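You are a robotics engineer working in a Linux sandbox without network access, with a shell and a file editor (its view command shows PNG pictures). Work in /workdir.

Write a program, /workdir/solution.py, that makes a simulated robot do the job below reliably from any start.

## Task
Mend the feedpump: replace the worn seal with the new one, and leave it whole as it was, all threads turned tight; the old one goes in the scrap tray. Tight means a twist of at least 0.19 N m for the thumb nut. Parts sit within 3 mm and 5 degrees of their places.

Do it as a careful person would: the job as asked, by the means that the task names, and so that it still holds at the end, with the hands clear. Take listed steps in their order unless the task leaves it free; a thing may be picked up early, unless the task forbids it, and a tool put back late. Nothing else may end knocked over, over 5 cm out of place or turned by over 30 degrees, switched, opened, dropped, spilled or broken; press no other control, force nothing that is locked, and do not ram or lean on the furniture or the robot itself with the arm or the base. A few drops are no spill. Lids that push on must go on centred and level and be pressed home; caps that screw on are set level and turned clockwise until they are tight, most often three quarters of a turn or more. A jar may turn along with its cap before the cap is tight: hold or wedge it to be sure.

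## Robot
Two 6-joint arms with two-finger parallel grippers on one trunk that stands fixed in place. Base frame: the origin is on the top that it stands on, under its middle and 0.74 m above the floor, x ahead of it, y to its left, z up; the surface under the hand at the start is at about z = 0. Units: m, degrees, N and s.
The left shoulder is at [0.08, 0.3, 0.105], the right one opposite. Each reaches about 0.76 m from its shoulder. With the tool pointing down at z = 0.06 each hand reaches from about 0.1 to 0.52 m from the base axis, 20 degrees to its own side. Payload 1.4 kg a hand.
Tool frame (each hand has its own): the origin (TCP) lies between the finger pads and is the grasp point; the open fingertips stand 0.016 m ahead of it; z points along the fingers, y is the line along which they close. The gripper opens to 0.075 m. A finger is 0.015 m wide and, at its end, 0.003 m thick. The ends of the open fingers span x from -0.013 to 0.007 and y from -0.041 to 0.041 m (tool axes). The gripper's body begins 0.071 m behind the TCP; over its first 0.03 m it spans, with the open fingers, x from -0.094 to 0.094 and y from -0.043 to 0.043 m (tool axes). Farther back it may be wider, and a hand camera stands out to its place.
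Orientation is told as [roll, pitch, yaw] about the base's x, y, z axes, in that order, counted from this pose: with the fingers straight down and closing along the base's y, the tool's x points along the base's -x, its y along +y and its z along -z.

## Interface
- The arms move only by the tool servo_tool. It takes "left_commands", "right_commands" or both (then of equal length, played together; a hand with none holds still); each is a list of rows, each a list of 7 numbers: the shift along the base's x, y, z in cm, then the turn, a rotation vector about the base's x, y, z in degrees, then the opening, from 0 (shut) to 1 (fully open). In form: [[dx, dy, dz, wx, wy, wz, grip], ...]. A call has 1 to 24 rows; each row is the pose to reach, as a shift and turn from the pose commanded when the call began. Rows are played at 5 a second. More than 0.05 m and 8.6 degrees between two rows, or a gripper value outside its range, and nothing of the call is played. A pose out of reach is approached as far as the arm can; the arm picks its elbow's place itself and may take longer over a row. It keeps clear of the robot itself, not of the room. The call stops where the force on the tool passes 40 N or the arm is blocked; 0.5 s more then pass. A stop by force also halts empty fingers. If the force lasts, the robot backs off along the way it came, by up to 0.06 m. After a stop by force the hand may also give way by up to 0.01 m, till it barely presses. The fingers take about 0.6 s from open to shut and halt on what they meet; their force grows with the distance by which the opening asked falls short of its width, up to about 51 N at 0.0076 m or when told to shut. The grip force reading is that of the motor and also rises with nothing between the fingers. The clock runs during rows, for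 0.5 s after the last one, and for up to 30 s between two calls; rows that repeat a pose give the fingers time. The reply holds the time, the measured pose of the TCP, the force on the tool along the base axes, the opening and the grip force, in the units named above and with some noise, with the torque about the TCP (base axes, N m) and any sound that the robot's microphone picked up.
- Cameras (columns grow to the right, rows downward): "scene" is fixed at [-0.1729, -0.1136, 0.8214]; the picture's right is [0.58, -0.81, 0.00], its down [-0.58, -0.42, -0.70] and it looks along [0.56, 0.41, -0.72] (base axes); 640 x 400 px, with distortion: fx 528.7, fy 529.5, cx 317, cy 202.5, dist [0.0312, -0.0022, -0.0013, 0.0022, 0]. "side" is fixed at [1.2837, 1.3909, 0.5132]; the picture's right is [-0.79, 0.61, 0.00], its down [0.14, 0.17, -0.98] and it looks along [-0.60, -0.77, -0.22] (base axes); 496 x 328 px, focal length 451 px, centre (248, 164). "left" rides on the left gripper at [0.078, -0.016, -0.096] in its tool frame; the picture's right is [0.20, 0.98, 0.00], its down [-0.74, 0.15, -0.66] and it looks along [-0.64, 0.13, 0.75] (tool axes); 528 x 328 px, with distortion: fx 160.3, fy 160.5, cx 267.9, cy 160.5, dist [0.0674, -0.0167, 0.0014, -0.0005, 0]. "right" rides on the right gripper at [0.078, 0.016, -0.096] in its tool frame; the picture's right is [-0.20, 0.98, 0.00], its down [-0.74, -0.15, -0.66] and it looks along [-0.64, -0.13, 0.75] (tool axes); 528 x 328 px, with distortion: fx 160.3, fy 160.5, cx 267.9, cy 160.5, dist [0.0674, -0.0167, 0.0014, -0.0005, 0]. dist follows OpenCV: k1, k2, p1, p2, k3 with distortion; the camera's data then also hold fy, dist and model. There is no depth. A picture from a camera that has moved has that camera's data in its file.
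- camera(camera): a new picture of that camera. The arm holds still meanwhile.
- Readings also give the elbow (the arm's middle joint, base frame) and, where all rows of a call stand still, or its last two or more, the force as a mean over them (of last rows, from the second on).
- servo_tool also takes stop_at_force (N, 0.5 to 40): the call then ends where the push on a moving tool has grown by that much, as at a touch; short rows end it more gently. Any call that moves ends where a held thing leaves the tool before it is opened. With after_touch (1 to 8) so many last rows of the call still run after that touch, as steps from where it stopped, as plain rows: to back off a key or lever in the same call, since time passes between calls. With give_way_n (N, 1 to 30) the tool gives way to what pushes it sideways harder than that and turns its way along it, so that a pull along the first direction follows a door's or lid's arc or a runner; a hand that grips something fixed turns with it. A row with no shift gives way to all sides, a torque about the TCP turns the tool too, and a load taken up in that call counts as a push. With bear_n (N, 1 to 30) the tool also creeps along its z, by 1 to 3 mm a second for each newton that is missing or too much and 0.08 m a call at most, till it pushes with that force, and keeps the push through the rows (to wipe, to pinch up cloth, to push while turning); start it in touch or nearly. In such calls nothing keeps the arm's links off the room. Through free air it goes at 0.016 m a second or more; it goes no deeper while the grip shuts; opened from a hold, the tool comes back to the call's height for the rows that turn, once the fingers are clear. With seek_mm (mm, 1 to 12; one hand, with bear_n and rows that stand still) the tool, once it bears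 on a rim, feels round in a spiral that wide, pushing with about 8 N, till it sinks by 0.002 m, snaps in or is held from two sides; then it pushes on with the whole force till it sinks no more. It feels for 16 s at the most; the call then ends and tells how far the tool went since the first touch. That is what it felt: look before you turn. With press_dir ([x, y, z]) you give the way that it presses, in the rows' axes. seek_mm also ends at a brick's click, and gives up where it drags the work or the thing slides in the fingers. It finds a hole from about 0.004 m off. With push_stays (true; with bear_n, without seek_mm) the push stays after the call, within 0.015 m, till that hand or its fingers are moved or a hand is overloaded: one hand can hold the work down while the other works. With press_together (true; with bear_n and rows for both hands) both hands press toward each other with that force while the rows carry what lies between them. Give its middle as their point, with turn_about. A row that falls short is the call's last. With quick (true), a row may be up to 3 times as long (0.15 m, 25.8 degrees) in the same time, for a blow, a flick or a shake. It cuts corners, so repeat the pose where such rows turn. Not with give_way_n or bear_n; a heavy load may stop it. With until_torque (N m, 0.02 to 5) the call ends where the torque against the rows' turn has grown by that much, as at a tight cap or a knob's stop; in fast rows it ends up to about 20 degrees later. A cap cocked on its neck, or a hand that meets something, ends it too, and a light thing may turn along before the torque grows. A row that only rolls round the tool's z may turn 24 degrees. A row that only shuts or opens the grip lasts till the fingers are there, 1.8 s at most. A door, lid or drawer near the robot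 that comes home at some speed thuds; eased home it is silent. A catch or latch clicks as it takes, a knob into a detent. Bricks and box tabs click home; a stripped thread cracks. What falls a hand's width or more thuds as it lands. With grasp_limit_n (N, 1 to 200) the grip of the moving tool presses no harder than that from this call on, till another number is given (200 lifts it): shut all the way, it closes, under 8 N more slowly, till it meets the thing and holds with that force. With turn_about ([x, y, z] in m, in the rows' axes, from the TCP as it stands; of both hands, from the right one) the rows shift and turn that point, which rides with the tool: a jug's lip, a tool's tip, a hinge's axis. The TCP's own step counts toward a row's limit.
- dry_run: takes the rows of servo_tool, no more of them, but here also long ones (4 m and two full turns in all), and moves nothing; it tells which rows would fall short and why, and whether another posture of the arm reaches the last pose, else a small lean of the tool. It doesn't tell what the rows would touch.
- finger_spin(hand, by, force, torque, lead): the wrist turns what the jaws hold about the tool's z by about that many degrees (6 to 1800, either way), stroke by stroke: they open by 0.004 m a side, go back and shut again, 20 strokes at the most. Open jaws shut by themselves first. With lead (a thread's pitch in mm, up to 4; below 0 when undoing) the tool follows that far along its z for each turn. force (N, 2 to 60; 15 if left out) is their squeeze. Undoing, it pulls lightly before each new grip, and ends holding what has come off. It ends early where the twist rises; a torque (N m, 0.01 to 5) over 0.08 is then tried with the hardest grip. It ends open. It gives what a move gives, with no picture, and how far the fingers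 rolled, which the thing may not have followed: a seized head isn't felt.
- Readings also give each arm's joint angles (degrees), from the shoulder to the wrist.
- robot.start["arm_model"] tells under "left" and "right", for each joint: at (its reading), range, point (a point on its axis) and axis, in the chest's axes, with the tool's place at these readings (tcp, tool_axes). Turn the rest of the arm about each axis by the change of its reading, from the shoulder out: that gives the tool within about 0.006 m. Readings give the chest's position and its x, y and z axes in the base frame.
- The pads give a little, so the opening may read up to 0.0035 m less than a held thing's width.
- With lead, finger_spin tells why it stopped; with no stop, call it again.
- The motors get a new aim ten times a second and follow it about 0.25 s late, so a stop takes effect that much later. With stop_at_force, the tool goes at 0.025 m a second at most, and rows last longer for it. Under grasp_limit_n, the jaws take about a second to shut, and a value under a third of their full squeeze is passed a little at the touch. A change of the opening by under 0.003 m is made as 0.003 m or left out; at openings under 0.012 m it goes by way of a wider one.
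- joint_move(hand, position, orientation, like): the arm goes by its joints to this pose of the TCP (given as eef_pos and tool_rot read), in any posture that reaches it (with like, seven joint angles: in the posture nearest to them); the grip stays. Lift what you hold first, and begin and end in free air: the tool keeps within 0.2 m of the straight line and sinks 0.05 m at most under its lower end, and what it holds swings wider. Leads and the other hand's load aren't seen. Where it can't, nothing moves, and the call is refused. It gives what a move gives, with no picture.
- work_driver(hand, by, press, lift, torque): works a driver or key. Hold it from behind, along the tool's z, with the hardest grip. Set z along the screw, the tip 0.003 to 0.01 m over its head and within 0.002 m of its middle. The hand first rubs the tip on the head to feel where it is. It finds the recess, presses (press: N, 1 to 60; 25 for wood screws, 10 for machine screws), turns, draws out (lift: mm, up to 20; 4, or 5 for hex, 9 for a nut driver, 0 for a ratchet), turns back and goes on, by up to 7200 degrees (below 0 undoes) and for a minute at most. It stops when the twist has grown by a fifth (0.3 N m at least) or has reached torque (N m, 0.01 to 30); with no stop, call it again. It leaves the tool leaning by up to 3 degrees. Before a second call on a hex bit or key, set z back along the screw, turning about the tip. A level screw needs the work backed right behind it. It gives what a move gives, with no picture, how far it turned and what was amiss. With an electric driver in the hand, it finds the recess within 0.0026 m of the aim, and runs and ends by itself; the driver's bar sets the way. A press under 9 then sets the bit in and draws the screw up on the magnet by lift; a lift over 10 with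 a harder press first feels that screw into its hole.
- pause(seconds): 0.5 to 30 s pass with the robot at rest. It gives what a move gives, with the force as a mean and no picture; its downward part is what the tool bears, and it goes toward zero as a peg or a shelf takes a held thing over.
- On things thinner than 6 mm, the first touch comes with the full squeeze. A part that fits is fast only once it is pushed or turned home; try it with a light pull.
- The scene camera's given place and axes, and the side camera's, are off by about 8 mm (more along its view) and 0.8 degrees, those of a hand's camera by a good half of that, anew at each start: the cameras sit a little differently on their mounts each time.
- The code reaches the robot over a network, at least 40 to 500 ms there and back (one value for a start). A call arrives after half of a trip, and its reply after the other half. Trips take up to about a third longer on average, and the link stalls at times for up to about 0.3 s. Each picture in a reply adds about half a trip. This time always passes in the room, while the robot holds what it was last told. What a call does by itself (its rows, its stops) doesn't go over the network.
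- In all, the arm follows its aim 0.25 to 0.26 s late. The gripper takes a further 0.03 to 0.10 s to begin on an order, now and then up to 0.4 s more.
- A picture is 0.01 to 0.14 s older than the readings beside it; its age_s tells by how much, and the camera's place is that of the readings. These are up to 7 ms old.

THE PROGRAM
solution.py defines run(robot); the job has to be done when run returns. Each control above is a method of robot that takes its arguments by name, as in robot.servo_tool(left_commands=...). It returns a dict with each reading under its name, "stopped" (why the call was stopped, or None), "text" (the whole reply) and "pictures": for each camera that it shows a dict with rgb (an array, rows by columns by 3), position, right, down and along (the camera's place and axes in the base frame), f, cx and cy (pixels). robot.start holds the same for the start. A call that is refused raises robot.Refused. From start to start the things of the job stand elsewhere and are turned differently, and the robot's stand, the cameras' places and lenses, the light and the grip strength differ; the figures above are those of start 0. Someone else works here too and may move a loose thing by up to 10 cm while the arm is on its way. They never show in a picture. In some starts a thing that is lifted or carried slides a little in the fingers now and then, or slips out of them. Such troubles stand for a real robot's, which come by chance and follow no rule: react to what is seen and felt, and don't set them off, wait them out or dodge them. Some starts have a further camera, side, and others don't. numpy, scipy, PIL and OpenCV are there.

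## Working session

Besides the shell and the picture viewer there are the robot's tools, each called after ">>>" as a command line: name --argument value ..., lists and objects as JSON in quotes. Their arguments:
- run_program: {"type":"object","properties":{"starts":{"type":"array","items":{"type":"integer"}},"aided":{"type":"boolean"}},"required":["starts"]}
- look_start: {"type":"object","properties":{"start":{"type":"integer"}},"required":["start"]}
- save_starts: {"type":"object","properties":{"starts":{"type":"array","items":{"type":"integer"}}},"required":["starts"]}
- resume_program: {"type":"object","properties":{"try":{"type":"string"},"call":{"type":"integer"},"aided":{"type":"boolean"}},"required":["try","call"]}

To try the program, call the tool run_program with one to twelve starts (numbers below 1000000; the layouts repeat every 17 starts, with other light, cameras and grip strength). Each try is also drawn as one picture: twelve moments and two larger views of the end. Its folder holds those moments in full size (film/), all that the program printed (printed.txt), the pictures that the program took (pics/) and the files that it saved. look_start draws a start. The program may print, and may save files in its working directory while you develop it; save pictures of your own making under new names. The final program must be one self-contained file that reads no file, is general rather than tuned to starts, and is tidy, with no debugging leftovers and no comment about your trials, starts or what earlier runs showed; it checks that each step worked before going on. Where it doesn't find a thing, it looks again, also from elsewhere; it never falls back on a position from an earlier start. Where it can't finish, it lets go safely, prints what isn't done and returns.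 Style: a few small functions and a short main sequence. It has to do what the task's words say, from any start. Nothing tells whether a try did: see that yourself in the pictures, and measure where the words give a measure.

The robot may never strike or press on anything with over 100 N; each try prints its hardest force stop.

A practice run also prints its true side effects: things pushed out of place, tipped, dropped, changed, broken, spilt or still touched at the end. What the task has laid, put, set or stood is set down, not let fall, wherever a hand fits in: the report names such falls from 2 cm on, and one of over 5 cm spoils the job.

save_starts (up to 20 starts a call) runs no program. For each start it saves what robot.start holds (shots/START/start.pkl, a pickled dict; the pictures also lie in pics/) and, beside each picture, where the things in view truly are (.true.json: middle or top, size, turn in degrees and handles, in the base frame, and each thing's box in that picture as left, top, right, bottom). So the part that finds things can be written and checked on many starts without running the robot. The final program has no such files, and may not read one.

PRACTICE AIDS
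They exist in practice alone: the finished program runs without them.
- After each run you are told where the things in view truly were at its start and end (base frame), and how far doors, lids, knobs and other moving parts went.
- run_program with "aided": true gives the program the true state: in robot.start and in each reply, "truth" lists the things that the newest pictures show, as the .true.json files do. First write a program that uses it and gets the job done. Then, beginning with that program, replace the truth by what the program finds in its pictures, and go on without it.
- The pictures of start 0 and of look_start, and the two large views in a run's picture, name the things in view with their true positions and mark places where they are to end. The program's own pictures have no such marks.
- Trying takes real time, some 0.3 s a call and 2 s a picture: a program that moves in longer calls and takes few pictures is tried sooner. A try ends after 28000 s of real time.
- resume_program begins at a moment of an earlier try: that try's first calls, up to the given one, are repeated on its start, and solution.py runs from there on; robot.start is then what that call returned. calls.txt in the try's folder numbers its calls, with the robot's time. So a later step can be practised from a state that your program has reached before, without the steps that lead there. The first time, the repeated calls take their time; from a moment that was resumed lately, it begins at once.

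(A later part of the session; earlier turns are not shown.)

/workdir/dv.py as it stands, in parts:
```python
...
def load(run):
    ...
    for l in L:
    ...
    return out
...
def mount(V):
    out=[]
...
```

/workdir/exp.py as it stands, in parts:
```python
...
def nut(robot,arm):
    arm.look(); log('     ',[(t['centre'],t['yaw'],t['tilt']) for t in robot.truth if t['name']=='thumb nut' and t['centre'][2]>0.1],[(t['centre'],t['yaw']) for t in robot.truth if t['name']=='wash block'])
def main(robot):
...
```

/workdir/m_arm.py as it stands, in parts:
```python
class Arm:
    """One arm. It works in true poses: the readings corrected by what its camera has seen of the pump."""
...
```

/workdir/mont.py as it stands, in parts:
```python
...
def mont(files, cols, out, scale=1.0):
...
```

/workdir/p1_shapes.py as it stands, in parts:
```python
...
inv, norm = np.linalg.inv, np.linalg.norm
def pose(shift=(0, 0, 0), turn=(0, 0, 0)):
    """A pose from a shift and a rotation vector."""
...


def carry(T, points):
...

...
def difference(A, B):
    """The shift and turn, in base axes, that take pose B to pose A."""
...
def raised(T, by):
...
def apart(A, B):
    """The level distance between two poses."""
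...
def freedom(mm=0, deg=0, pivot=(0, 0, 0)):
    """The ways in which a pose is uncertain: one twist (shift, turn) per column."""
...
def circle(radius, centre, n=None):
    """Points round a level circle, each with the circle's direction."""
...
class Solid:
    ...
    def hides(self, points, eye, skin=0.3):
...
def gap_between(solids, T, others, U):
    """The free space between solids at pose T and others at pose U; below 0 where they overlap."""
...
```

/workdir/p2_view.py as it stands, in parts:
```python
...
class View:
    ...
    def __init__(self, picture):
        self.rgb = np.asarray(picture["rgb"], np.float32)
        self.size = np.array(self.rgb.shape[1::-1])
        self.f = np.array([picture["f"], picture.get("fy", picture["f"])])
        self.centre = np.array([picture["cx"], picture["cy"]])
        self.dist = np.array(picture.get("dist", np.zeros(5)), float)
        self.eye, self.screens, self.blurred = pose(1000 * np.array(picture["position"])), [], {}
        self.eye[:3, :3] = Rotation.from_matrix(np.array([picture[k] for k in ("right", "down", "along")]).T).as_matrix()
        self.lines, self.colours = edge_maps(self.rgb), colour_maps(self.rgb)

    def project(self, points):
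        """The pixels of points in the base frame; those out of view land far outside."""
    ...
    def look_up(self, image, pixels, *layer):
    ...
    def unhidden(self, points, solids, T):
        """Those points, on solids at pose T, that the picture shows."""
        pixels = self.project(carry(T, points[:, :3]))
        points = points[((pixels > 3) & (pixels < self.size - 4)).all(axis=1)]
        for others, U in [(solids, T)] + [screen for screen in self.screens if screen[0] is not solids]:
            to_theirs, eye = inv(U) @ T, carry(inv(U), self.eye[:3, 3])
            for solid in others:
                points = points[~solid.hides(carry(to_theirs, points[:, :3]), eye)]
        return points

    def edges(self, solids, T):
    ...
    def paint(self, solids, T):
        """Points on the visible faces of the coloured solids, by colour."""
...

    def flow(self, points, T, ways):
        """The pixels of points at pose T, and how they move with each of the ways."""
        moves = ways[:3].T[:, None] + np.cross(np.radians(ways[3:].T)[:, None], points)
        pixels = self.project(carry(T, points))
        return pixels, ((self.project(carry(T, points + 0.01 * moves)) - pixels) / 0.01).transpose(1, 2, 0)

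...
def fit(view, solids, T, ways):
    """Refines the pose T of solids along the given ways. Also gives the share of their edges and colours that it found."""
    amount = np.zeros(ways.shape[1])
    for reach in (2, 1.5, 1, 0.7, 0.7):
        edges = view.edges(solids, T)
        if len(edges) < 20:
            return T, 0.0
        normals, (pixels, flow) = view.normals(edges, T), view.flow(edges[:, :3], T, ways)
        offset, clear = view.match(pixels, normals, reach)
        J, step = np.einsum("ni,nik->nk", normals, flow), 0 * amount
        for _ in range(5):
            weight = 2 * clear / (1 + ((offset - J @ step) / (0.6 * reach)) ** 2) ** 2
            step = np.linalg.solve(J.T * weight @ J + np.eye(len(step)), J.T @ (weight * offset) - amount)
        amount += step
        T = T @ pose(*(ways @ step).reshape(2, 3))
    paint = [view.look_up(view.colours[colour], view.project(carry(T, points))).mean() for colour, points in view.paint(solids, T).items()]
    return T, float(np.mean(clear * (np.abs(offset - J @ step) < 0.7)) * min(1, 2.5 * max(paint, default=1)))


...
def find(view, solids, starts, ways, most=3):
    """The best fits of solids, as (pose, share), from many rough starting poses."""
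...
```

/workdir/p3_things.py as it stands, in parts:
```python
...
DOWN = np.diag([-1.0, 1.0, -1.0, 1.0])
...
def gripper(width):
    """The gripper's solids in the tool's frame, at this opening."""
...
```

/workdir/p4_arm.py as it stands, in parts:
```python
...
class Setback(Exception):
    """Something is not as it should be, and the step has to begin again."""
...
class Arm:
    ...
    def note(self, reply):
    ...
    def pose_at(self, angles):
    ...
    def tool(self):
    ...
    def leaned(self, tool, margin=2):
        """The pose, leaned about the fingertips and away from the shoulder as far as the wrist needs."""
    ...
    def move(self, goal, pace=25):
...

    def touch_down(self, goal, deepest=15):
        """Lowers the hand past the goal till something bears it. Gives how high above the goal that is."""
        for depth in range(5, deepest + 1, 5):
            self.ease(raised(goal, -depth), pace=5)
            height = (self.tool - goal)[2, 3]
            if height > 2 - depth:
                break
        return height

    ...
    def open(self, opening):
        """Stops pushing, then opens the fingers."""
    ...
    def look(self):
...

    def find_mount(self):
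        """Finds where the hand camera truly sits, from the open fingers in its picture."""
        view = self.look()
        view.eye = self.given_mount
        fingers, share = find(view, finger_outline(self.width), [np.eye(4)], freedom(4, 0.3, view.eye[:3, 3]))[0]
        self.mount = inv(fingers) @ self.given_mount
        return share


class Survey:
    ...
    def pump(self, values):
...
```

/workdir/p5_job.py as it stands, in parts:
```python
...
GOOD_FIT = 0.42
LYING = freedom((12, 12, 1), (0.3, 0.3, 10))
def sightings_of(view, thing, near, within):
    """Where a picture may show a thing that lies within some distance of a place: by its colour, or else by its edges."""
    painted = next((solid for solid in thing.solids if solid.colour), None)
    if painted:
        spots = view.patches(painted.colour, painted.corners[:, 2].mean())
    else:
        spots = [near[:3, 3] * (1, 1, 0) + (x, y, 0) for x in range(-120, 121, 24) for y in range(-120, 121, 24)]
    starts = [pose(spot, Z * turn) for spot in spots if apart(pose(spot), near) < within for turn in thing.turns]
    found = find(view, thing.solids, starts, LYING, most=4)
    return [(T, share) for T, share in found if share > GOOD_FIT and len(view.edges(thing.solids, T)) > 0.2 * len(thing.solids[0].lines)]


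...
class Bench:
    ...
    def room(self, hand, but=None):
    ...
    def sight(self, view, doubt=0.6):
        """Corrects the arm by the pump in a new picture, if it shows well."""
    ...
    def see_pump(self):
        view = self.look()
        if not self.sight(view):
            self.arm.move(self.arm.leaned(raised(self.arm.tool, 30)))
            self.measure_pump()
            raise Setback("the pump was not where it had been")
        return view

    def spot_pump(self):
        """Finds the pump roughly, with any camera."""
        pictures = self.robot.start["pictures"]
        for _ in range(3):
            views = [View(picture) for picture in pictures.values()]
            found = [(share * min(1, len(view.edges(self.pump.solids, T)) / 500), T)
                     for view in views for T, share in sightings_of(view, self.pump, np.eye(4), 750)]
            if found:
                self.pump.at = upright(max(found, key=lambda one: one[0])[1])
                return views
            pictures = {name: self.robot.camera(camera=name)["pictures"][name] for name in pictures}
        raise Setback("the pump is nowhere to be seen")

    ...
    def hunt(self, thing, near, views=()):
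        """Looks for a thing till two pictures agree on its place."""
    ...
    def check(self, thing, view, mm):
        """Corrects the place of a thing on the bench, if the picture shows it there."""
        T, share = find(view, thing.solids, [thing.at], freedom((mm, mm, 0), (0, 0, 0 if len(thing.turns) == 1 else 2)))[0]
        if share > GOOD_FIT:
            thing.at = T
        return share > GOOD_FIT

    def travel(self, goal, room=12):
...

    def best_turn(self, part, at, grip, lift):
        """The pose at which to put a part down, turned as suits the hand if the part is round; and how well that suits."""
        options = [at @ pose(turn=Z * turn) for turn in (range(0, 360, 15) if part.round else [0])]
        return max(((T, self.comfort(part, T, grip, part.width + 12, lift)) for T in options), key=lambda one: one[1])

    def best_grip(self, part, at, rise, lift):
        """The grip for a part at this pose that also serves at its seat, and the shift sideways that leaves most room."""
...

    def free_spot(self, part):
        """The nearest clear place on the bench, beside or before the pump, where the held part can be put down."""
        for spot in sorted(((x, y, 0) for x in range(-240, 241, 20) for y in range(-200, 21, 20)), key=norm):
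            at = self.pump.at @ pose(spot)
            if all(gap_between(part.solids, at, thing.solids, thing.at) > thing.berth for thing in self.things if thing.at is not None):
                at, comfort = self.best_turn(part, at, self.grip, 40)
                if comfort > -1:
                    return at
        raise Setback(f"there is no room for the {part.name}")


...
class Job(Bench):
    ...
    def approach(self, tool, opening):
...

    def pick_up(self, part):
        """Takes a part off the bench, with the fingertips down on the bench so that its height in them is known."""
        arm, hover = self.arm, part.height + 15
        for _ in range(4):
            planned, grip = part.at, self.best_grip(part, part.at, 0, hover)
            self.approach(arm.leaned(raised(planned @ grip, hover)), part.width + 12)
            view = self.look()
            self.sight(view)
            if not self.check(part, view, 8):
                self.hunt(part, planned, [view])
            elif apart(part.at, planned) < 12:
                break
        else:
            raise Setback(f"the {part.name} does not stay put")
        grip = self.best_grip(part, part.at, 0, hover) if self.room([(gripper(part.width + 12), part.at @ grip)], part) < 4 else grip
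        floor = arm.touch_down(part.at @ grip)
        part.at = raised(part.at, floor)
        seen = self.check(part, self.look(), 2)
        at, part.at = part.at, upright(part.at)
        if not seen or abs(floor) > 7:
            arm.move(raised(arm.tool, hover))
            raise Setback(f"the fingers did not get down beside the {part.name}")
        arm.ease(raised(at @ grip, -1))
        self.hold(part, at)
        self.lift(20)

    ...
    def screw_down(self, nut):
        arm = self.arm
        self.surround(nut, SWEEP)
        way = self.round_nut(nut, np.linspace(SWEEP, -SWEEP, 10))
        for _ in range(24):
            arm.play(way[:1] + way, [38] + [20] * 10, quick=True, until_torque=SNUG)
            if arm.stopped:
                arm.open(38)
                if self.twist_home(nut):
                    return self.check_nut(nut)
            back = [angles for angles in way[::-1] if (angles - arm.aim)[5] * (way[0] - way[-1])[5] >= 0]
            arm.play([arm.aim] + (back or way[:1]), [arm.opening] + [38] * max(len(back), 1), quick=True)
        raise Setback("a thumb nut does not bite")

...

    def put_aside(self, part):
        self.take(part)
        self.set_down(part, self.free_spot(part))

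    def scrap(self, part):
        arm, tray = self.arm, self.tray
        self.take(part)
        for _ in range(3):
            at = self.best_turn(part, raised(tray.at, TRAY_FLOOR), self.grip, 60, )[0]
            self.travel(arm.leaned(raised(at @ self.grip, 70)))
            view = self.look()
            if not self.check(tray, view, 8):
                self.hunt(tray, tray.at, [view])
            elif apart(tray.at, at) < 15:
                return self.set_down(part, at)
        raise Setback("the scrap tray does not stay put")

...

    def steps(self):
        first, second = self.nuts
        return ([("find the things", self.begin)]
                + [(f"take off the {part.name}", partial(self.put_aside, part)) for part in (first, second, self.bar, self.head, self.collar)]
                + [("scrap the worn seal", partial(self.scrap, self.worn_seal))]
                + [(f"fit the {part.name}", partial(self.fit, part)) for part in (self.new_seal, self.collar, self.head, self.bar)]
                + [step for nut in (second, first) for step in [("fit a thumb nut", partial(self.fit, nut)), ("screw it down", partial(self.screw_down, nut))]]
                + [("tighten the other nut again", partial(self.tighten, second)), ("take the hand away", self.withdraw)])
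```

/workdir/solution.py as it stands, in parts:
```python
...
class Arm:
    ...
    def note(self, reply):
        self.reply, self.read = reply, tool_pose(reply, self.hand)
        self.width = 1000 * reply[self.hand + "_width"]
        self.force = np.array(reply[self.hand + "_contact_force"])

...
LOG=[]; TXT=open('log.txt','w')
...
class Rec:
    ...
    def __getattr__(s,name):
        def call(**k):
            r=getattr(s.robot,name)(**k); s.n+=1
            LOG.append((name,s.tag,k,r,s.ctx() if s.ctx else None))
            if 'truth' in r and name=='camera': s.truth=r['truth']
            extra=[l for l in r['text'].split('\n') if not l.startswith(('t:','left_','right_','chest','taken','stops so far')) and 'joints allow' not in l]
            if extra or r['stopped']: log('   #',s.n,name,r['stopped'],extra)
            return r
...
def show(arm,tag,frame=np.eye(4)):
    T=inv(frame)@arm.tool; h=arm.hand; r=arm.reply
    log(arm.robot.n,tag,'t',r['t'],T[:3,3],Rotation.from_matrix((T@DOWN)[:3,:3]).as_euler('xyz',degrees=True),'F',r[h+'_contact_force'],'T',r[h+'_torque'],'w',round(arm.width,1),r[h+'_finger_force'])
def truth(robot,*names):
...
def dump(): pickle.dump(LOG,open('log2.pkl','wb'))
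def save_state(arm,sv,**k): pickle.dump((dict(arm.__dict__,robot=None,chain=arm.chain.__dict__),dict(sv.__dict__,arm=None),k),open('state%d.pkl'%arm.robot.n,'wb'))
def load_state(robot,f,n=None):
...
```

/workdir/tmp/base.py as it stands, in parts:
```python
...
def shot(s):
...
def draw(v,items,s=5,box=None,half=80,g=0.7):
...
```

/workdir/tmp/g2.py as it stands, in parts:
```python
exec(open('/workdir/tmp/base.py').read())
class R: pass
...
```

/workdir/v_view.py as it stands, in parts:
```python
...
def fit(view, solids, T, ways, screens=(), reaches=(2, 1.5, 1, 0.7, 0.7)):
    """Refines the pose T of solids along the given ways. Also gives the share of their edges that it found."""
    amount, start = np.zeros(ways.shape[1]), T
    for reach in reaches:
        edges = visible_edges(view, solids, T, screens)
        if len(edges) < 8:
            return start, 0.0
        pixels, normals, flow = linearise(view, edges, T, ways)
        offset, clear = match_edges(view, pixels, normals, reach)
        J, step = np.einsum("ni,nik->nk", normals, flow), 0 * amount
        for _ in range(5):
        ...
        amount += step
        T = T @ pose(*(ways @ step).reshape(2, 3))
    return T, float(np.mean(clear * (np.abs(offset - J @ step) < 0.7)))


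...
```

```bash
cd /workdir; python3 - <<'E'
s=open('p5_job.py').read()
s=s.replace('''    def best_turn(self, part, at, grip, lift):
        """The pose at which to put a part down, turned as suits the hand if the part is round; and how well that suits."""
        options = [at @ pose(turn=Z * turn) for turn in (range(0, 360, 15) if part.round else [0])]
''','''    def best_turn(self, part, at, grip, lift, turns=(0,)):
        """The pose at which to put a part down, turned as suits the hand; and how well that suits."""
        options = [at @ pose(turn=Z * turn) for turn in (range(0, 360, 15) if part.round else turns)]
''')
s=s.replace('''        for spot in sorted(((x, y, 0) for x in range(-240, 241, 20) for y in range(-200, 21, 20)), key=norm):
            at = self.pump.at @ pose(spot)
            if all(gap_between(part.solids, at, thing.solids, thing.at) > thing.berth for thing in self.things if thing.at is not None):
                at, comfort = self.best_turn(part, at, self.grip, 40)
                if comfort > -1:
                    return at
''','''        def clear(at):
            return all(gap_between(part.solids, at, thing.solids, thing.at) > thing.berth for thing in self.things if thing.at is not None)

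        for spot in sorted(((x, y, 0) for x in range(-240, 241, 20) for y in range(-200, 21, 20)), key=norm):
            if clear(self.pump.at @ pose(spot)):
                at, comfort = self.best_turn(part, self.pump.at @ pose(spot), self.grip, 40, (0, -30, 30, -60, 60))
                if comfort > -1 and clear(at):
                    return at
''')
s=s.replace("self.grip, 60, )[0]","self.grip, 60)[0]")
s=s.replace('''    def pick_up(self, part):
''','''    def drag_clear(self, part):
        """Hooks the shut fingertips into a ring that lies too close to something, and slides it into the open."""
        arm = self.arm
        shifts = [45 * spoke for spoke in circle(1, 0 * Z, 24)[:, :3]]
        shift = max(shifts, key=lambda shift: sum(self.room([(part.solids, pose(k * shift) @ part.at)], part) / k for k in (0.2, 0.5, 1)))
        hooks = [part.grip(20, turn, part.height - 3) @ pose(-2.5 * X) for turn in range(0, 360, 15)]
        hook = max(hooks, key=lambda grip: sum(self.comfort(part, pose(k * shift) @ part.at, grip, 0, 20) for k in (0, 1)))
        self.approach(arm.leaned(raised(part.at @ hook, 15)), 0)
        view = self.look()
        self.sight(view)
        self.check(part, view, 3)
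        arm.touch_down(part.at @ hook, 5)
        arm.move(pose(shift) @ arm.pose_at(arm.aim), pace=4)
        part.at = pose(shift) @ part.at
        arm.move(arm.leaned(raised(arm.tool, 20)), pace=8)

    def pick_up(self, part):
''')
s=s.replace('''        for _ in range(4):
            planned, grip = part.at, self.best_grip(part, part.at, 0, hover)
            self.approach(arm.leaned(raised(planned @ grip, hover)), part.width + 12)
            view = self.look()
            self.sight(view)
            if not self.check(part, view, 8):
                self.hunt(part, planned, [view])
            elif apart(part.at, planned) < 12:
                break
        else:
            raise Setback(f"the {part.name} does not stay put")
        grip = self.best_grip(part, part.at, 0, hover) if self.room([(gripper(part.width + 12), part.at @ grip)], part) < 4 else grip
''','''        for _ in range(6):
            planned, grip = part.at, self.best_grip(part, part.at, 0, hover)
            if part.round and self.room([(gripper(part.width + 12), planned @ grip)], part) < 3:
                self.drag_clear(part)
                continue
            self.approach(arm.leaned(raised(planned @ grip, hover)), part.width + 12)
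            view = self.look()
            self.sight(view)
            if not self.check(part, view, 8):
                self.hunt(part, planned, [view])
            elif apart(part.at, planned) < 12 and self.room([(gripper(part.width + 12), part.at @ grip)], part) > 2:
                break
        else:
            raise Setback(f"the fingers find no way to the {part.name}")
''')
s=s.replace('''    def steps(self):''','''    def recover(self):
        """Gets the hand clear after a setback, and looks for a part that has left the fingers."""
        arm, part = self.arm, self.held
        if part and arm.width < part.width - 5:
            last, self.held = arm.tool @ inv(self.grip), None
            arm.open(part.width + 12)
            arm.move(arm.leaned(raised(arm.tool, 25)))
            raise RuntimeError("slip")
        elif arm and arm.stopped:
            arm.move(arm.leaned(raised(arm.tool, 25)))

    def steps(self):''')
s+='''

def attempt(job, name, step):
    """Tries a step till it works, a few times at most."""
    for tries in range(5):
        try:
            if tries:
                job.recover()
            step()
            return True
        except (Setback, job.robot.Refused) as why:
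            print(f"{name}: {why}")
    return False


def run(robot):
    job = Job(robot)
    steps = job.steps()
    for k, (name, step) in enumerate(steps):
        if not attempt(job, name, step):
            print("Not done:", ", ".join(name for name, _ in steps[k:]))
            return
    print("The pump has its new seal and is whole again.")
'''
open('p5_job.py','w').write(s)
E
cat > p9_dev.py <<'E'


# ======== dev harness
import pickle, os, sys, time, traceback, json
np.set_printoptions(precision=1, suppress=True, linewidth=220)
TXT=open('log.txt','w'); LOG=[]; CUR={}
def log(*a): print(*a,file=TXT,flush=True)
def where():
    f=sys._getframe(2); names=[]
    while f:
        n=f.f_code.co_name
        if n in('attempt','run'): break
        if n not in('wrapped','play','call','<lambda>','<genexpr>','take','fit','put_aside'): names.append(n)
        f=f.f_back
    return '/'.join(names[::-1])
def rel(T):
    j=CUR['job']; P=j.pump.at if j.pump.at is not None else np.eye(4); T=inv(P)@T
    return '%s%s'%(T[:3,3],Rotation.from_matrix(T[:3,:3]).as_euler('xyz',degrees=True))
class Rec:
    def __init__(s,robot): s.robot=robot; s.start=robot.start; s.Refused=robot.Refused; s.n=0; s.truth={}; s.t=0
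    def __getattr__(s,name):
        def call(**k):
            w=where()
            try: r=getattr(s.robot,name)(**k)
            except s.Refused as e: log('REFUSED',w,e); raise
            s.n+=1; j=CUR['job']; a=j.arm
            if name=='camera':
                LOG.append((s.n,w,r))
                tr={}
                for t in r.get('truth',[]) if not isinstance(r.get('truth'),dict) else r['truth'].get('things',[]):
                    if 'centre' in t: tr.setdefault(t['name'],[]).append(np.r_[1000*np.array(t['centre']),t['yaw'],t.get('tilt',0)])
                if 'wash block' in tr: CUR['P']=pose((*tr['wash block'][0][:2],0),Z*tr['wash block'][0][3])
                ch=[]
                for n,v in tr.items():
                    v=np.array(sorted(v,key=lambda u:u[0]))
                    if n not in s.truth or s.truth[n].shape!=v.shape or np.abs(s.truth[n]-v).max()>0.9:
                        P=CUR.get('P',np.eye(4)); y=np.degrees(np.arctan2(P[1,0],P[0,0]))
                        ch.append('%s %s'%(n,' '.join(str(np.r_[carry(inv(P),u[:3]),(u[3]-y+180)%360-180,u[4]] if n!='wash block' else u) for u in v))); s.truth[n]=v
                log(s.n,'PIC',w,('| TRUTH '+'; '.join(ch)) if ch else '')
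            elif a is not None:
                h=a.hand; a.note(r); s.t=r['t']
                extra=[l for l in r['text'].split('\n') if l and not l.startswith(('t:','left_','right_','chest','taken','stops so far')) and 'joints allow' not in l]
                log(s.n,'t%.0f'%r['t'],w,rel(a.tool@DOWN),'F',np.array(r[h+'_contact_force']).round().astype(int),'w%.1f g%.0f'%(a.width,r[h+'_finger_force']),r['stopped'] or '',extra or '')
            return r
        return call
class Pk(pickle.Pickler):
    def persistent_id(s,o):
        if isinstance(o,Rec): return 'robot'
        if isinstance(o,type) and globals().get(o.__name__) is o and o.__name__ not in('Rotation',): return o.__name__
class Un(pickle.Unpickler):
    def persistent_load(s,k): return CUR['robot'] if k=='robot' else globals()[k]
def spy(owner,name,text):
    f=getattr(owner,name) if owner else globals()[name]
    def wrapped(*a,**k):
        r=f(*a,**k)
        try: log('     .',name,text(a,r))
        except Exception as e: log('     .',name,'?',e)
        return r
    setattr(owner,name,wrapped) if owner else globals().__setitem__(name,wrapped)
_fit=fit
def fit(view,solids,T,ways):
    r=_fit(view,solids,T,ways); CUR.setdefault('shares',[]).append(round(r[1],2)); CUR['last']=(view,solids,r[0]); return r
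def shares(): return CUR.pop('shares',[])[-6:]
spy(Bench,'sight',lambda a,r:'%s %s bias %s'%(r,shares(),a[0].arm.bias))
spy(Bench,'check',lambda a,r:'%s %s %s %s'%(a[1].name,r,shares(),rel(a[1].at)))
spy(Bench,'hunt',lambda a,r:'%s %s %s'%(a[1].name,shares(),rel(a[1].at)))
spy(Bench,'spot_pump',lambda a,r:'%s %s'%(a[0].pump.at[:2,3],shares()))
spy(Bench,'measure_pump',lambda a,r:'%s %d views, offsets %s'%(a[0].pump.at[:2,3],len(r),a[0].arm.offsets))
spy(Bench,'free_spot',lambda a,r:rel(r))
spy(Arm,'find_mount',lambda a,r:'%.2f %s'%(r,a[0].mount[:3,3]))
spy(Arm,'touch_down',lambda a,r:'%.1f'%r)
spy(Job,'hold',lambda a,r:'%s part in tool %s'%(a[1].name,inv(a[0].grip)[:3,3]))
spy(Job,'align',lambda a,r:'%s %s in tool %s at %s'%(a[1].name,shares(),inv(a[0].grip)[:3,3],rel(a[0].arm.tool@inv(a[0].grip))))
spy(Job,'check_nut',lambda a,r:'%s %s'%(shares(),rel(CUR['last'][2])))
_print=print
def print(*a,**k):
    _print(*a,**k)
    if 'file' not in k: _print('PRINT',*a,file=TXT,flush=True)
_attempt=attempt
def attempt(job,name,step):
    k=CUR['k']=CUR.get('k',-1)+1
    if k<CUR['first']: return True
    if k>CUR['stop']: raise SystemError('stop')
    log('==== step',k,name,'call',job.robot.n,'cpu %.0f'%time.process_time())
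    with open('state%d.pkl'%k,'wb') as f: Pk(f).dump((job,job.robot.n,k))
    return _attempt(job,name,step)
_Job,_run=Job,run
def run(robot):
    rec=CUR['robot']=Rec(robot); cfg=json.load(open('/workdir/dev.json')); CUR['first'],CUR['stop']=0,cfg.get('stop',99)
    if cfg.get('state'):
        job,rec.n,CUR['first']=Un(open(cfg['state'],'rb')).load()
    else: job=_Job(rec)
    CUR['job']=job; init=_Job.__init__
    _Job.__init__=lambda s,r:(s.__dict__.update(job.__dict__),CUR.__setitem__('job',s),None)[-1]
    try:
        if cfg.get('code'): exec(open(cfg['code']).read(),globals(),dict(job=job))
        else: _run(rec)
    except Exception as e:
        log(traceback.format_exc()); _print('EXC',repr(e))
        with open('state_end.pkl','wb') as f: Pk(f).dump((CUR['job'],rec.n,CUR.get('k',0)))
        try: CUR['job'].arm.look(); rec.camera(camera='scene')
        except Exception as e: pass
    log('END call',rec.n,'t',rec.t,'cpu %.0f'%time.process_time())
    pickle.dump([(n,w,{k:v for k,v in r.items() if k!='text'}) for n,w,r in LOG],open('pics.pkl','wb'))
E
cat > build.sh <<'E'
cat p1_shapes.py p2_view.py p3_things.py p4_arm.py p5_job.py > solution.py
[ "$1" = final ] || cat p9_dev.py >> solution.py
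python3 -c "import ast;ast.parse(open('solution.py').read())"
E
echo '{}' > dev.json; sh build.sh; mkdir -p old; mv v_*.py m_*.py x_*.py exp.py dv.py old/; python3 tmp/g1.py 15 16 13; python3 - <<'E'
import pickle,glob
L=pickle.load(open(glob.glob('/workdir/runs/015*/log2.pkl')[0],'rb'))
for n,t,k,r,c in L:
    if n=='camera': print(type(r['truth']),str(r['truth'])[:600]); break
E
```

```text
15 [-0. -0. -0.] [11, 11, 11, 11, 8, 11] [   0 -100] [ -60 -100] [-140 -120] [  40 -180] [  60 -100] | seal yaw 64 lean 0 room 53.8 margin 14 side 0.0 10s
16 [-7. -6.  0.] [11, 9, 11, 11, 7, 10] [   0 -100] [ -60 -100] [  80 -100] [ -80 -180] [  20 -160] | seal yaw 147 lean 0 room 18.1 margin 25 side 0.0 10s
13 [  15.   -7. -175.] [11, 10, 11, 11, 9, 11] [   0 -100] [ -60 -100] [  80 -120] [-160    0] [-120  -80] | seal yaw 168 lean 0 room -3.9 margin 30 side -0.0 12s
<class 'list'> [{'name': 'wash block', 'centre': [0.321, 0.202, 0.054], 'size': [0.078, 0.04, 0.016], 'yaw': -135.0, 'tilt': 0, 'foot_top_z': [0.046, 0.062]}, {'name': 'pump head', 'centre': [0.322, 0.202, 0.082], 'size': [0.078, 0.062, 0.04], 'yaw': -135.0, 'tilt': 0, 'foot_top_z': [0.062, 0.102]}, {'name': 'clamp bar', 'centre': [0.321, 0.201, 0.106], 'size': [0.078, 0.026, 0.009], 'yaw': -135.0, 'tilt': 0, 'foot_top_z': [0.102, 0.111]}, {'name': 'thumb nut', 'centre': [0.444, 0.272, 0.007], 'size': [0.026, 0.026, 0.013], 'yaw': 85.0, 'tilt': 0, 'foot_top_z': [0.0, 0.013]}, {'name': 'thumb nut', 'centre': 
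```

>>> run_program --starts '[1,13]' --aided true

```text
start 1: the program ran to its end; ended at 183 s after 120 calls; force stops 0; side effects: none; picture: runs/017_start1/film.png
truly, at the start (base frame, m): wash block middle [0.322, 0.202, 0.054], turned -135.0 degrees; new seal middle [0.398, 0.379, 0.005], turned -47.0 degrees; pump head middle [0.322, 0.202, 0.082], turned -135.0 degrees; clamp bar middle [0.322, 0.202, 0.107], turned -135.0 degrees; thumb nut middle [0.342, 0.221, 0.117], turned -135.0 degrees; thumb nut middle [0.302, 0.182, 0.117], turned -135.0 degrees; pmp scrap top [0.18, 0.06, 0.004], turned -135.0 degrees; scrap tray middle [0.18, 0.06, 0.013], turned -135.0 degrees; leaflet middle [0.526, -0.042, 0.133], turned -144.0 degrees
truly, at the end (base frame, m): wash block middle [0.322, 0.202, 0.054], turned -135.0 degrees; new seal middle [0.398, 0.379, 0.005], turned -47.0 degrees; pump head middle [0.322, 0.202, 0.082], turned -135.0 degrees; clamp bar middle [0.322, 0.202, 0.107], turned -135.0 degrees; thumb nut middle [0.342, 0.221, 0.117], turned -135.0 degrees; thumb nut middle [0.302, 0.182, 0.117], turned -135.0 degrees; pmp scrap top [0.18, 0.06, 0.004], turned -135.0 degrees; scrap tray middle [0.18, 0.06, 0.013], turned -135.0 degrees; leaflet middle [0.526, -0.042, 0.133], turned -144.0 degrees
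find the things: the hand camera does not see the pump well
find the things: the hand camera does not see the pump well
find the things: the hand camera does not see the pump well
find the things: the hand camera does not see the pump well
find the things: the hand camera does not see the pump well
Not done: find the things, take off the thumb nut, take off the thumb nut, take off the clamp bar, take off the pump head, take off the seal collar, scrap the worn seal, fit the new seal, fit the seal collar, fit the pump head, fit the clamp bar, fit a thumb nut, screw it down, fit a thumb nut, screw it down, tighten the other nut again, take the hand away

start 13: the program ran to its end; ended at 191 s after 120 calls; force stops 0; side effects: none; picture: runs/017_start13/film.png
truly, at the start (base frame, m): wash block middle [0.322, 0.202, 0.054], turned -135.0 degrees; new seal middle [0.395, 0.182, 0.005], turned -101.0 degrees; pump head middle [0.322, 0.202, 0.082], turned -135.0 degrees; clamp bar middle [0.322, 0.202, 0.107], turned -135.0 degrees; thumb nut middle [0.342, 0.221, 0.117], turned -135.0 degrees; thumb nut middle [0.302, 0.182, 0.117], turned -135.0 degrees; pmp scrap top [0.18, 0.06, 0.004], turned -135.0 degrees; scrap tray middle [0.18, 0.06, 0.013], turned -135.0 degrees; leaflet middle [0.587, -0.019, 0.133], turned -122.0 degrees
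truly, at the end (base frame, m): wash block middle [0.322, 0.202, 0.054], turned -135.0 degrees; new seal middle [0.395, 0.182, 0.005], turned -101.0 degrees; pump head middle [0.322, 0.202, 0.082], turned -135.0 degrees; clamp bar middle [0.322, 0.202, 0.107], turned -135.0 degrees; thumb nut middle [0.342, 0.221, 0.117], turned -135.0 degrees; thumb nut middle [0.302, 0.182, 0.117], turned -135.0 degrees; pmp scrap top [0.18, 0.06, 0.004], turned -135.0 degrees; scrap tray middle [0.18, 0.06, 0.013], turned -135.0 degrees; leaflet middle [0.587, -0.019, 0.133], turned -122.0 degrees
find the things: the hand camera does not see the pump well
find the things: the hand camera does not see the pump well
find the things: the hand camera does not see the pump well
find the things: the hand camera does not see the pump well
find the things: the hand camera does not see the pump well
Not done: find the things, take off the thumb nut, take off the thumb nut, take off the clamp bar, take off the pump head, take off the seal collar, scrap the worn seal, fit the new seal, fit the seal collar, fit the pump head, fit the clamp bar, fit a thumb nut, screw it down, fit a thumb nut, screw it down, tighten the other nut again, take the hand away
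```

```bash
cd /workdir; head -50 runs/017_start1/log.txt | cut -c1-260; tail -2 runs/017_start1/log.txt;  ls -la --time-style=full-iso runs/017_start*/log.txt runs/017_start*/film.png
```

```text
==== step 0 find the things call 0 cpu 0
     . spot_pump [324.7 192.7] [0.75, 0.73, 0.3, 0.28, 0.3, 0.28]
1 t6 begin/move [124.   15.6 178.2][ -0.7  -7.6 -47.5] F [2 0 0] w74.9 g0  
2 PIC begin/find_mount/look | TRUTH wash block [ 322.  202.   54. -135.    0.]; new seal [-178.9  -71.4    5.    88.     0. ]; pump head [ 0. -0. 82.  0.  0.]; clamp bar [  0.  -0. 107.   0.   0.]; thumb nut [ 28.3  -0.  117.    0.    0. ] [-27.6   0.7 117.   
     . find_mount 0.99 [  77.9  -12.  -100.2]
3 t8 begin/measure_pump/travel [-16.4  43.3 183.4][ -0.6  -4.3 -69.5] F [2 1 0] w74.9 g0  
4 PIC begin/measure_pump/look/look 
5 t11 begin/measure_pump/travel [ -8.9  21.5 184.3][ -3.5  -2.2 -10.5] F [-1  0 -2] w74.9 g0  
6 t12 begin/measure_pump/travel/move [ -8.1  17.8 170.5][ -0.6  -0.2 -10.3] F [0 0 0] w74.9 g0  
7 PIC begin/measure_pump/look/look 
8 t13 begin/measure_pump/travel/move [ -7.5  18.4 172.7][-1.1 -0.3 -9.9] F [ 0 -1 -2] w74.9 g0  
9 t16 begin/measure_pump/travel [ -1.6   4.  178.9][ -0.4  -3.8 -69. ] F [0 0 0] w74.9 g0  
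10 t17 begin/measure_pump/travel/move [ -0.4   2.1 164.5][ -0.3  -0.7 -69.2] F [-2  2 -1] w74.9 g0  
11 PIC begin/measure_pump/look/look 
12 t18 begin/measure_pump/travel/move [ -0.1   0.5 166.1][ -0.4  -1.  -69.2] F [ 0  0 -1] w74.9 g0  
13 t21 begin/measure_pump/travel [ -7.2  16.1 171.4][   0.5   -0.8 -129.2] F [1 0 0] w74.9 g0  
14 t22 begin/measure_pump/travel/move [ -7.7  19.5 165.3][  -0.4   -0.2 -129.2] F [ 2 -1  1] w74.9 g0  
15 PIC begin/measure_pump/look/look 
16 t23 begin/measure_pump/travel/move [ -7.9  19.5 169. ][   0.    -0.3 -129.3] F [-2  2 -2] w74.9 g0  
17 t25 begin/measure_pump/travel [  0.7  -0.1 170.8][   0.6   -0.  -169.2] F [ 3 -1  2] w74.9 g0  
18 t26 begin/measure_pump/travel/move [  0.4   1.5 159. ][  -0.2    0.  -169.2] F [ 2 -1  2] w74.9 g0  
19 PIC begin/measure_pump/look/look 
20 t27 begin/measure_pump/travel/move [  0.7  -0.  168.9][   0.4   -0.  -169.3] F [ 0  1 -1] w74.9 g0  
21 t33 begin/measure_pump/travel [-17.8  43.8 170.4][ -0.1  -0.7 -65.8] F [ 2 -1  0] w74.9 g0  
22 t38 begin/measure_pump/travel [ -1.1  -0.1 172.6][-0.8 -0.1 29.6] F [0 0 0] w74.9 g0  
23 t38 begin/measure_pump/travel/move [ -1.9   1.2 159.1][ 0.1 -0.1 29.7] F [0 0 0] w74.9 g0  
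24 PIC begin/measure_pump/look/look 
PRINT find the things: the hand camera does not see the pump well
25 t40 begin/move [ -2.6   0.2 179.7][-3.   0.3 29.5] F [ 2 -1  0] w74.9 g0  
26 PIC begin/find_mount/look 
     . find_mount 0.99 [  77.9  -11.8 -100.2]
27 t44 begin/measure_pump/travel [-17.5  47.8 181.7][ -0.2  -3.5 -69.1] F [ 0  0 -1] w74.9 g0  
28 PIC begin/measure_pump/look/look 
29 t47 begin/measure_pump/travel [ -9.7  22.5 184.9][ -3.3  -2.2 -10.3] F [-1  1 -1] w74.9 g0  
30 t48 begin/measure_pump/travel/move [ -8.2  19.4 172.5][ -0.8  -0.2 -10.3] F [-1  0 -2] w74.9 g0  
31 PIC begin/measure_pump/look/look 
32 t50 begin/measure_pump/travel/move [ -8.2  19.4 173.5][ -1.   -0.3 -10.1] F [-1  1 -2] w74.9 g0  
33 t52 begin/measure_pump/travel [ -2.6   5.8 178.8][ -0.4  -3.7 -69. ] F [-2  1 -2] w74.9 g0  
34 t53 begin/measure_pump/travel/move [ -1.6   1.5 162.9][ -0.3  -0.4 -69.3] F [1 1 1] w74.9 g0  
35 PIC begin/measure_pump/look/look 
36 t54 begin/measure_pump/travel/move [ -1.1   0.4 166. ][ -0.4  -1.  -69.4] F [ 2 -1  1] w74.9 g0  
37 t57 begin/measure_pump/travel [ -6.5  15.8 171.2][   0.6   -0.7 -128.9] F [2 0 0] w74.9 g0  
38 t58 begin/measure_pump/travel/move [ -7.1  19.  164.7][  -0.3   -0.  -129.3] F [ 1 -1  2] w74.9 g0  
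39 PIC begin/measure_pump/look/look 
40 t59 begin/measure_pump/travel/move [ -7.2  19.5 166.4][  -0.2   -0.1 -129.3] F [ 0  0 -1] w74.9 g0  
41 t61 begin/measure_pump/travel [  0.6  -2.8 171.8][   0.9   -0.1 -169. ] F [ 2 -1  0] w74.9 g0  
42 t62 begin/measure_pump/travel/move [ -0.5   1.7 158.3][  -0.5    0.  -169. ] F [ 2 -1  2] w74.9 g0  
43 PIC begin/measure_pump/look/look 
44 t64 begin/measure_pump/travel/move [ -0.3   0.4 169.8][   0.3   -0.  -169.1] F [ 0  0 -2] w74.9 g0  
45 t69 begin/measure_pump/travel [-17.7  43.5 171.4][ -0.   -0.8 -65.8] F [ 3 -1  2] w74.9 g0  
PRINT Not done: find the things, take off the thumb nut, take off the thumb nut, take off the clamp bar, take off the pump head, take off the seal collar, scrap the worn seal, fit the new seal, fit the seal collar, fit the pump head, fit the clamp bar, fit a thumb nut, screw it down, fit a thumb nut, screw it down, tighten the other nut again, take the hand away
END call 120 t 182.8 cpu 18
-rw-r--r-- 1 agent agent 1283710 1970-01-01 00:00:00.000000000 +0000 runs/017_start1/film.png
-rw-r--r-- 1 agent agent   10979 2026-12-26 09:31:56.061081032 +0000 runs/017_start1/log.txt
-rw-r--r-- 1 agent agent 1385790 1970-01-01 00:00:00.000000000 +0000 runs/017_start13/film.png
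-rw-r--r-- 1 agent agent   10985 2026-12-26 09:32:00.177081229 +0000 runs/017_start13/log.txt
```

```bash
cd /workdir; cat > tmp/h1.py <<'E'
exec(open('/workdir/tmp/base.py').read())
L=pickle.load(open('/workdir/runs/017_start1/pics.pkl','rb'))
st,tr=shot(1)
class R: pass
r=R(); r.start=st; j=Job(r); arm=j.arm=Arm(r,'left'); j.pump.at=tr['pump']; ims=[]
for n,w,rep in L[:7]:
    r.camera=lambda camera: rep
    if n==2: print(arm.find_mount(),arm.mount[:3,3]); continue
    v=j.look(); P=j.pump.solids
    T,sh=find(v,P,[j.pump.at],freedom(8,3,(inv(j.pump.at)@v.eye)[:3,3]))[0]
    print(n,sh,difference(T,j.pump.at),len(v.edges(P,T)),{c:v.look_up(v.colours[c],v.project(carry(T,p))).mean() for c,p in v.paint(P,T).items()})
    ims.append(draw(v,[(v.edges(P,T),T)],s=2,half=150))
mont(ims,3,'tmp/o.png')
E
python3 tmp/h1.py
```

```text
0.9862164258956909 [  77.9   -12.03 -100.18]
4 0.0 [0. 0. 0. 0. 0. 0.] 0 {}Traceback (most recent call last):
  File "/workdir/tmp/h1.py", line 12, in <module>
    ims.append(draw(v,[(v.edges(P,T),T)],s=2,half=150))
               ~~~~^^^^^^^^^^^^^^^^^^^^^^^^^^^^^^^^^^^
  File "<string>", line 18, in draw
    return umr_minimum(a, axis, None, out, keepdims, initial, where)
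ValueError: zero-size array to reduction operation minimum which has no identity
```

View /workdir/tmp/o.png

```text
The path /workdir/tmp/o.png does not exist. Please provide a valid path.
```

```bash
cd /workdir; python3 - <<'E'
s=open('p2_view.py').read()
s=s.replace('''            for solid in others:
                points = points[~solid.hides(carry(to_theirs, points[:, :3]), eye)]''','''            for solid in others:
                if solid.gap(eye[None]) > 0:
                    points = points[~solid.hides(carry(to_theirs, points[:, :3]), eye)]''')
open('p2_view.py','w').write(s)
E
python3 tmp/h1.py
```

```text
0.9862164258956909 [  77.9   -12.03 -100.18]
4 0.6588650345802307 [-4.75  0.16 -2.39 -0.51  1.78  2.44] 1402 {'green': np.float32(0.12171807), 'tan': np.float32(0.6397875)}
7 0.7285879254341125 [-2.47 -0.73 -1.32 -0.62  1.53  2.68] 1325 {'green': np.float32(0.15953906), 'tan': np.float32(0.88800204)}
11 0.7243266105651855 [-4.53 -1.43 -1.11 -0.42  1.6   2.38] 1337 {'green': np.float32(0.13575202), 'tan': np.float32(0.41880623)}
15 0.6598936915397644 [-4.23  1.69 -2.2  -0.25  1.28  2.55] 1198 {'green': np.float32(0.24347433), 'tan': np.float32(0.9720251)}
19 0.7503116130828857 [-4.35  1.86 -2.19 -0.18  1.17  2.54] 1176 {'green': np.float32(0.36838877), 'tan': np.float32(0.5979639)}
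24 0.7118433117866516 [-1.66 -0.85 -1.54 -1.07  1.4   2.96] 1477 {'green': np.float32(0.05630486), 'tan': np.float32(0.60296255)}
```

View /workdir/tmp/o.png

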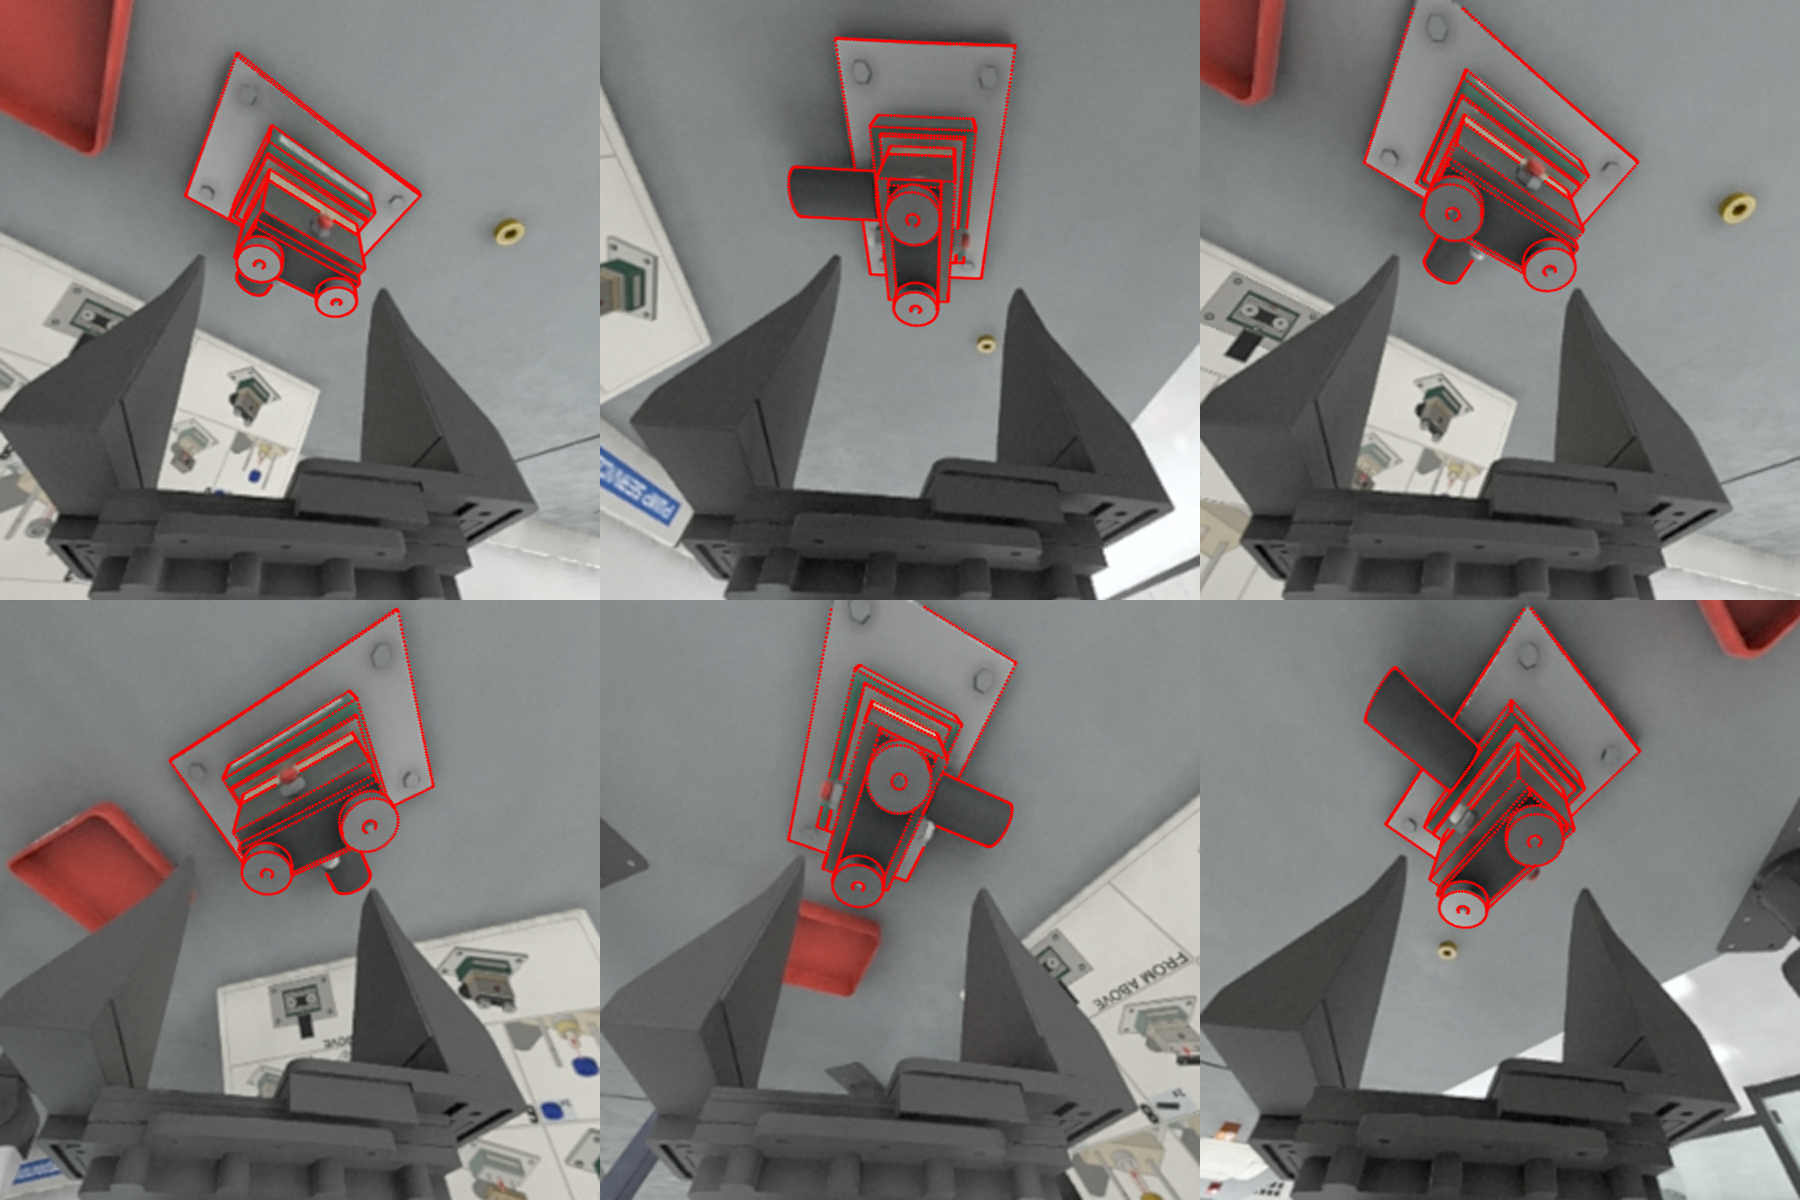

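```bash
cd /workdir; python3 - <<'E'
s=open('p2_view.py').read()
s=s.replace('''    paint = [view.look_up(view.colours[colour], view.project(carry(T, points))).mean() for colour, points in view.paint(solids, T).items()]
    return T, float(np.mean(clear * (np.abs(offset - J @ step) < 0.7)) * min(1, 2.5 * max(paint, default=1)))
''','''    return T, float(np.mean(clear * (np.abs(offset - J @ step) < 0.7)))
''')
s=s.replace("share of their edges and colours that","share of their edges that")
s=s.replace('''    def flow(self''','''    def tint(self, solids, T):
        """How well the picture's colours suit solids at pose T, from 0 to 1."""
        shares = [self.look_up(self.colours[colour], self.project(carry(T, points))).mean() for colour, points in self.paint(solids, T).items()]
        return min(1, 2.5 * max(shares, default=1))

    def flow(self''')
open('p2_view.py','w').write(s)
s=open('p5_job.py').read()
s=s.replace('''    found = find(view, thing.solids, starts, LYING, most=4)
''','''    found = [(T, share * view.tint(thing.solids, T)) for T, share in find(view, thing.solids, starts, LYING, most=4)]
''')
s=s.replace('''        if share > GOOD_FIT:
            thing.at = T
        return share > GOOD_FIT
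''','''        there = share * view.tint(thing.solids, T) > GOOD_FIT
        if there:
            thing.at = T
        return there
''')
open('p5_job.py','w').write(s)
E
sh build.sh
```

```text
(no output)
```

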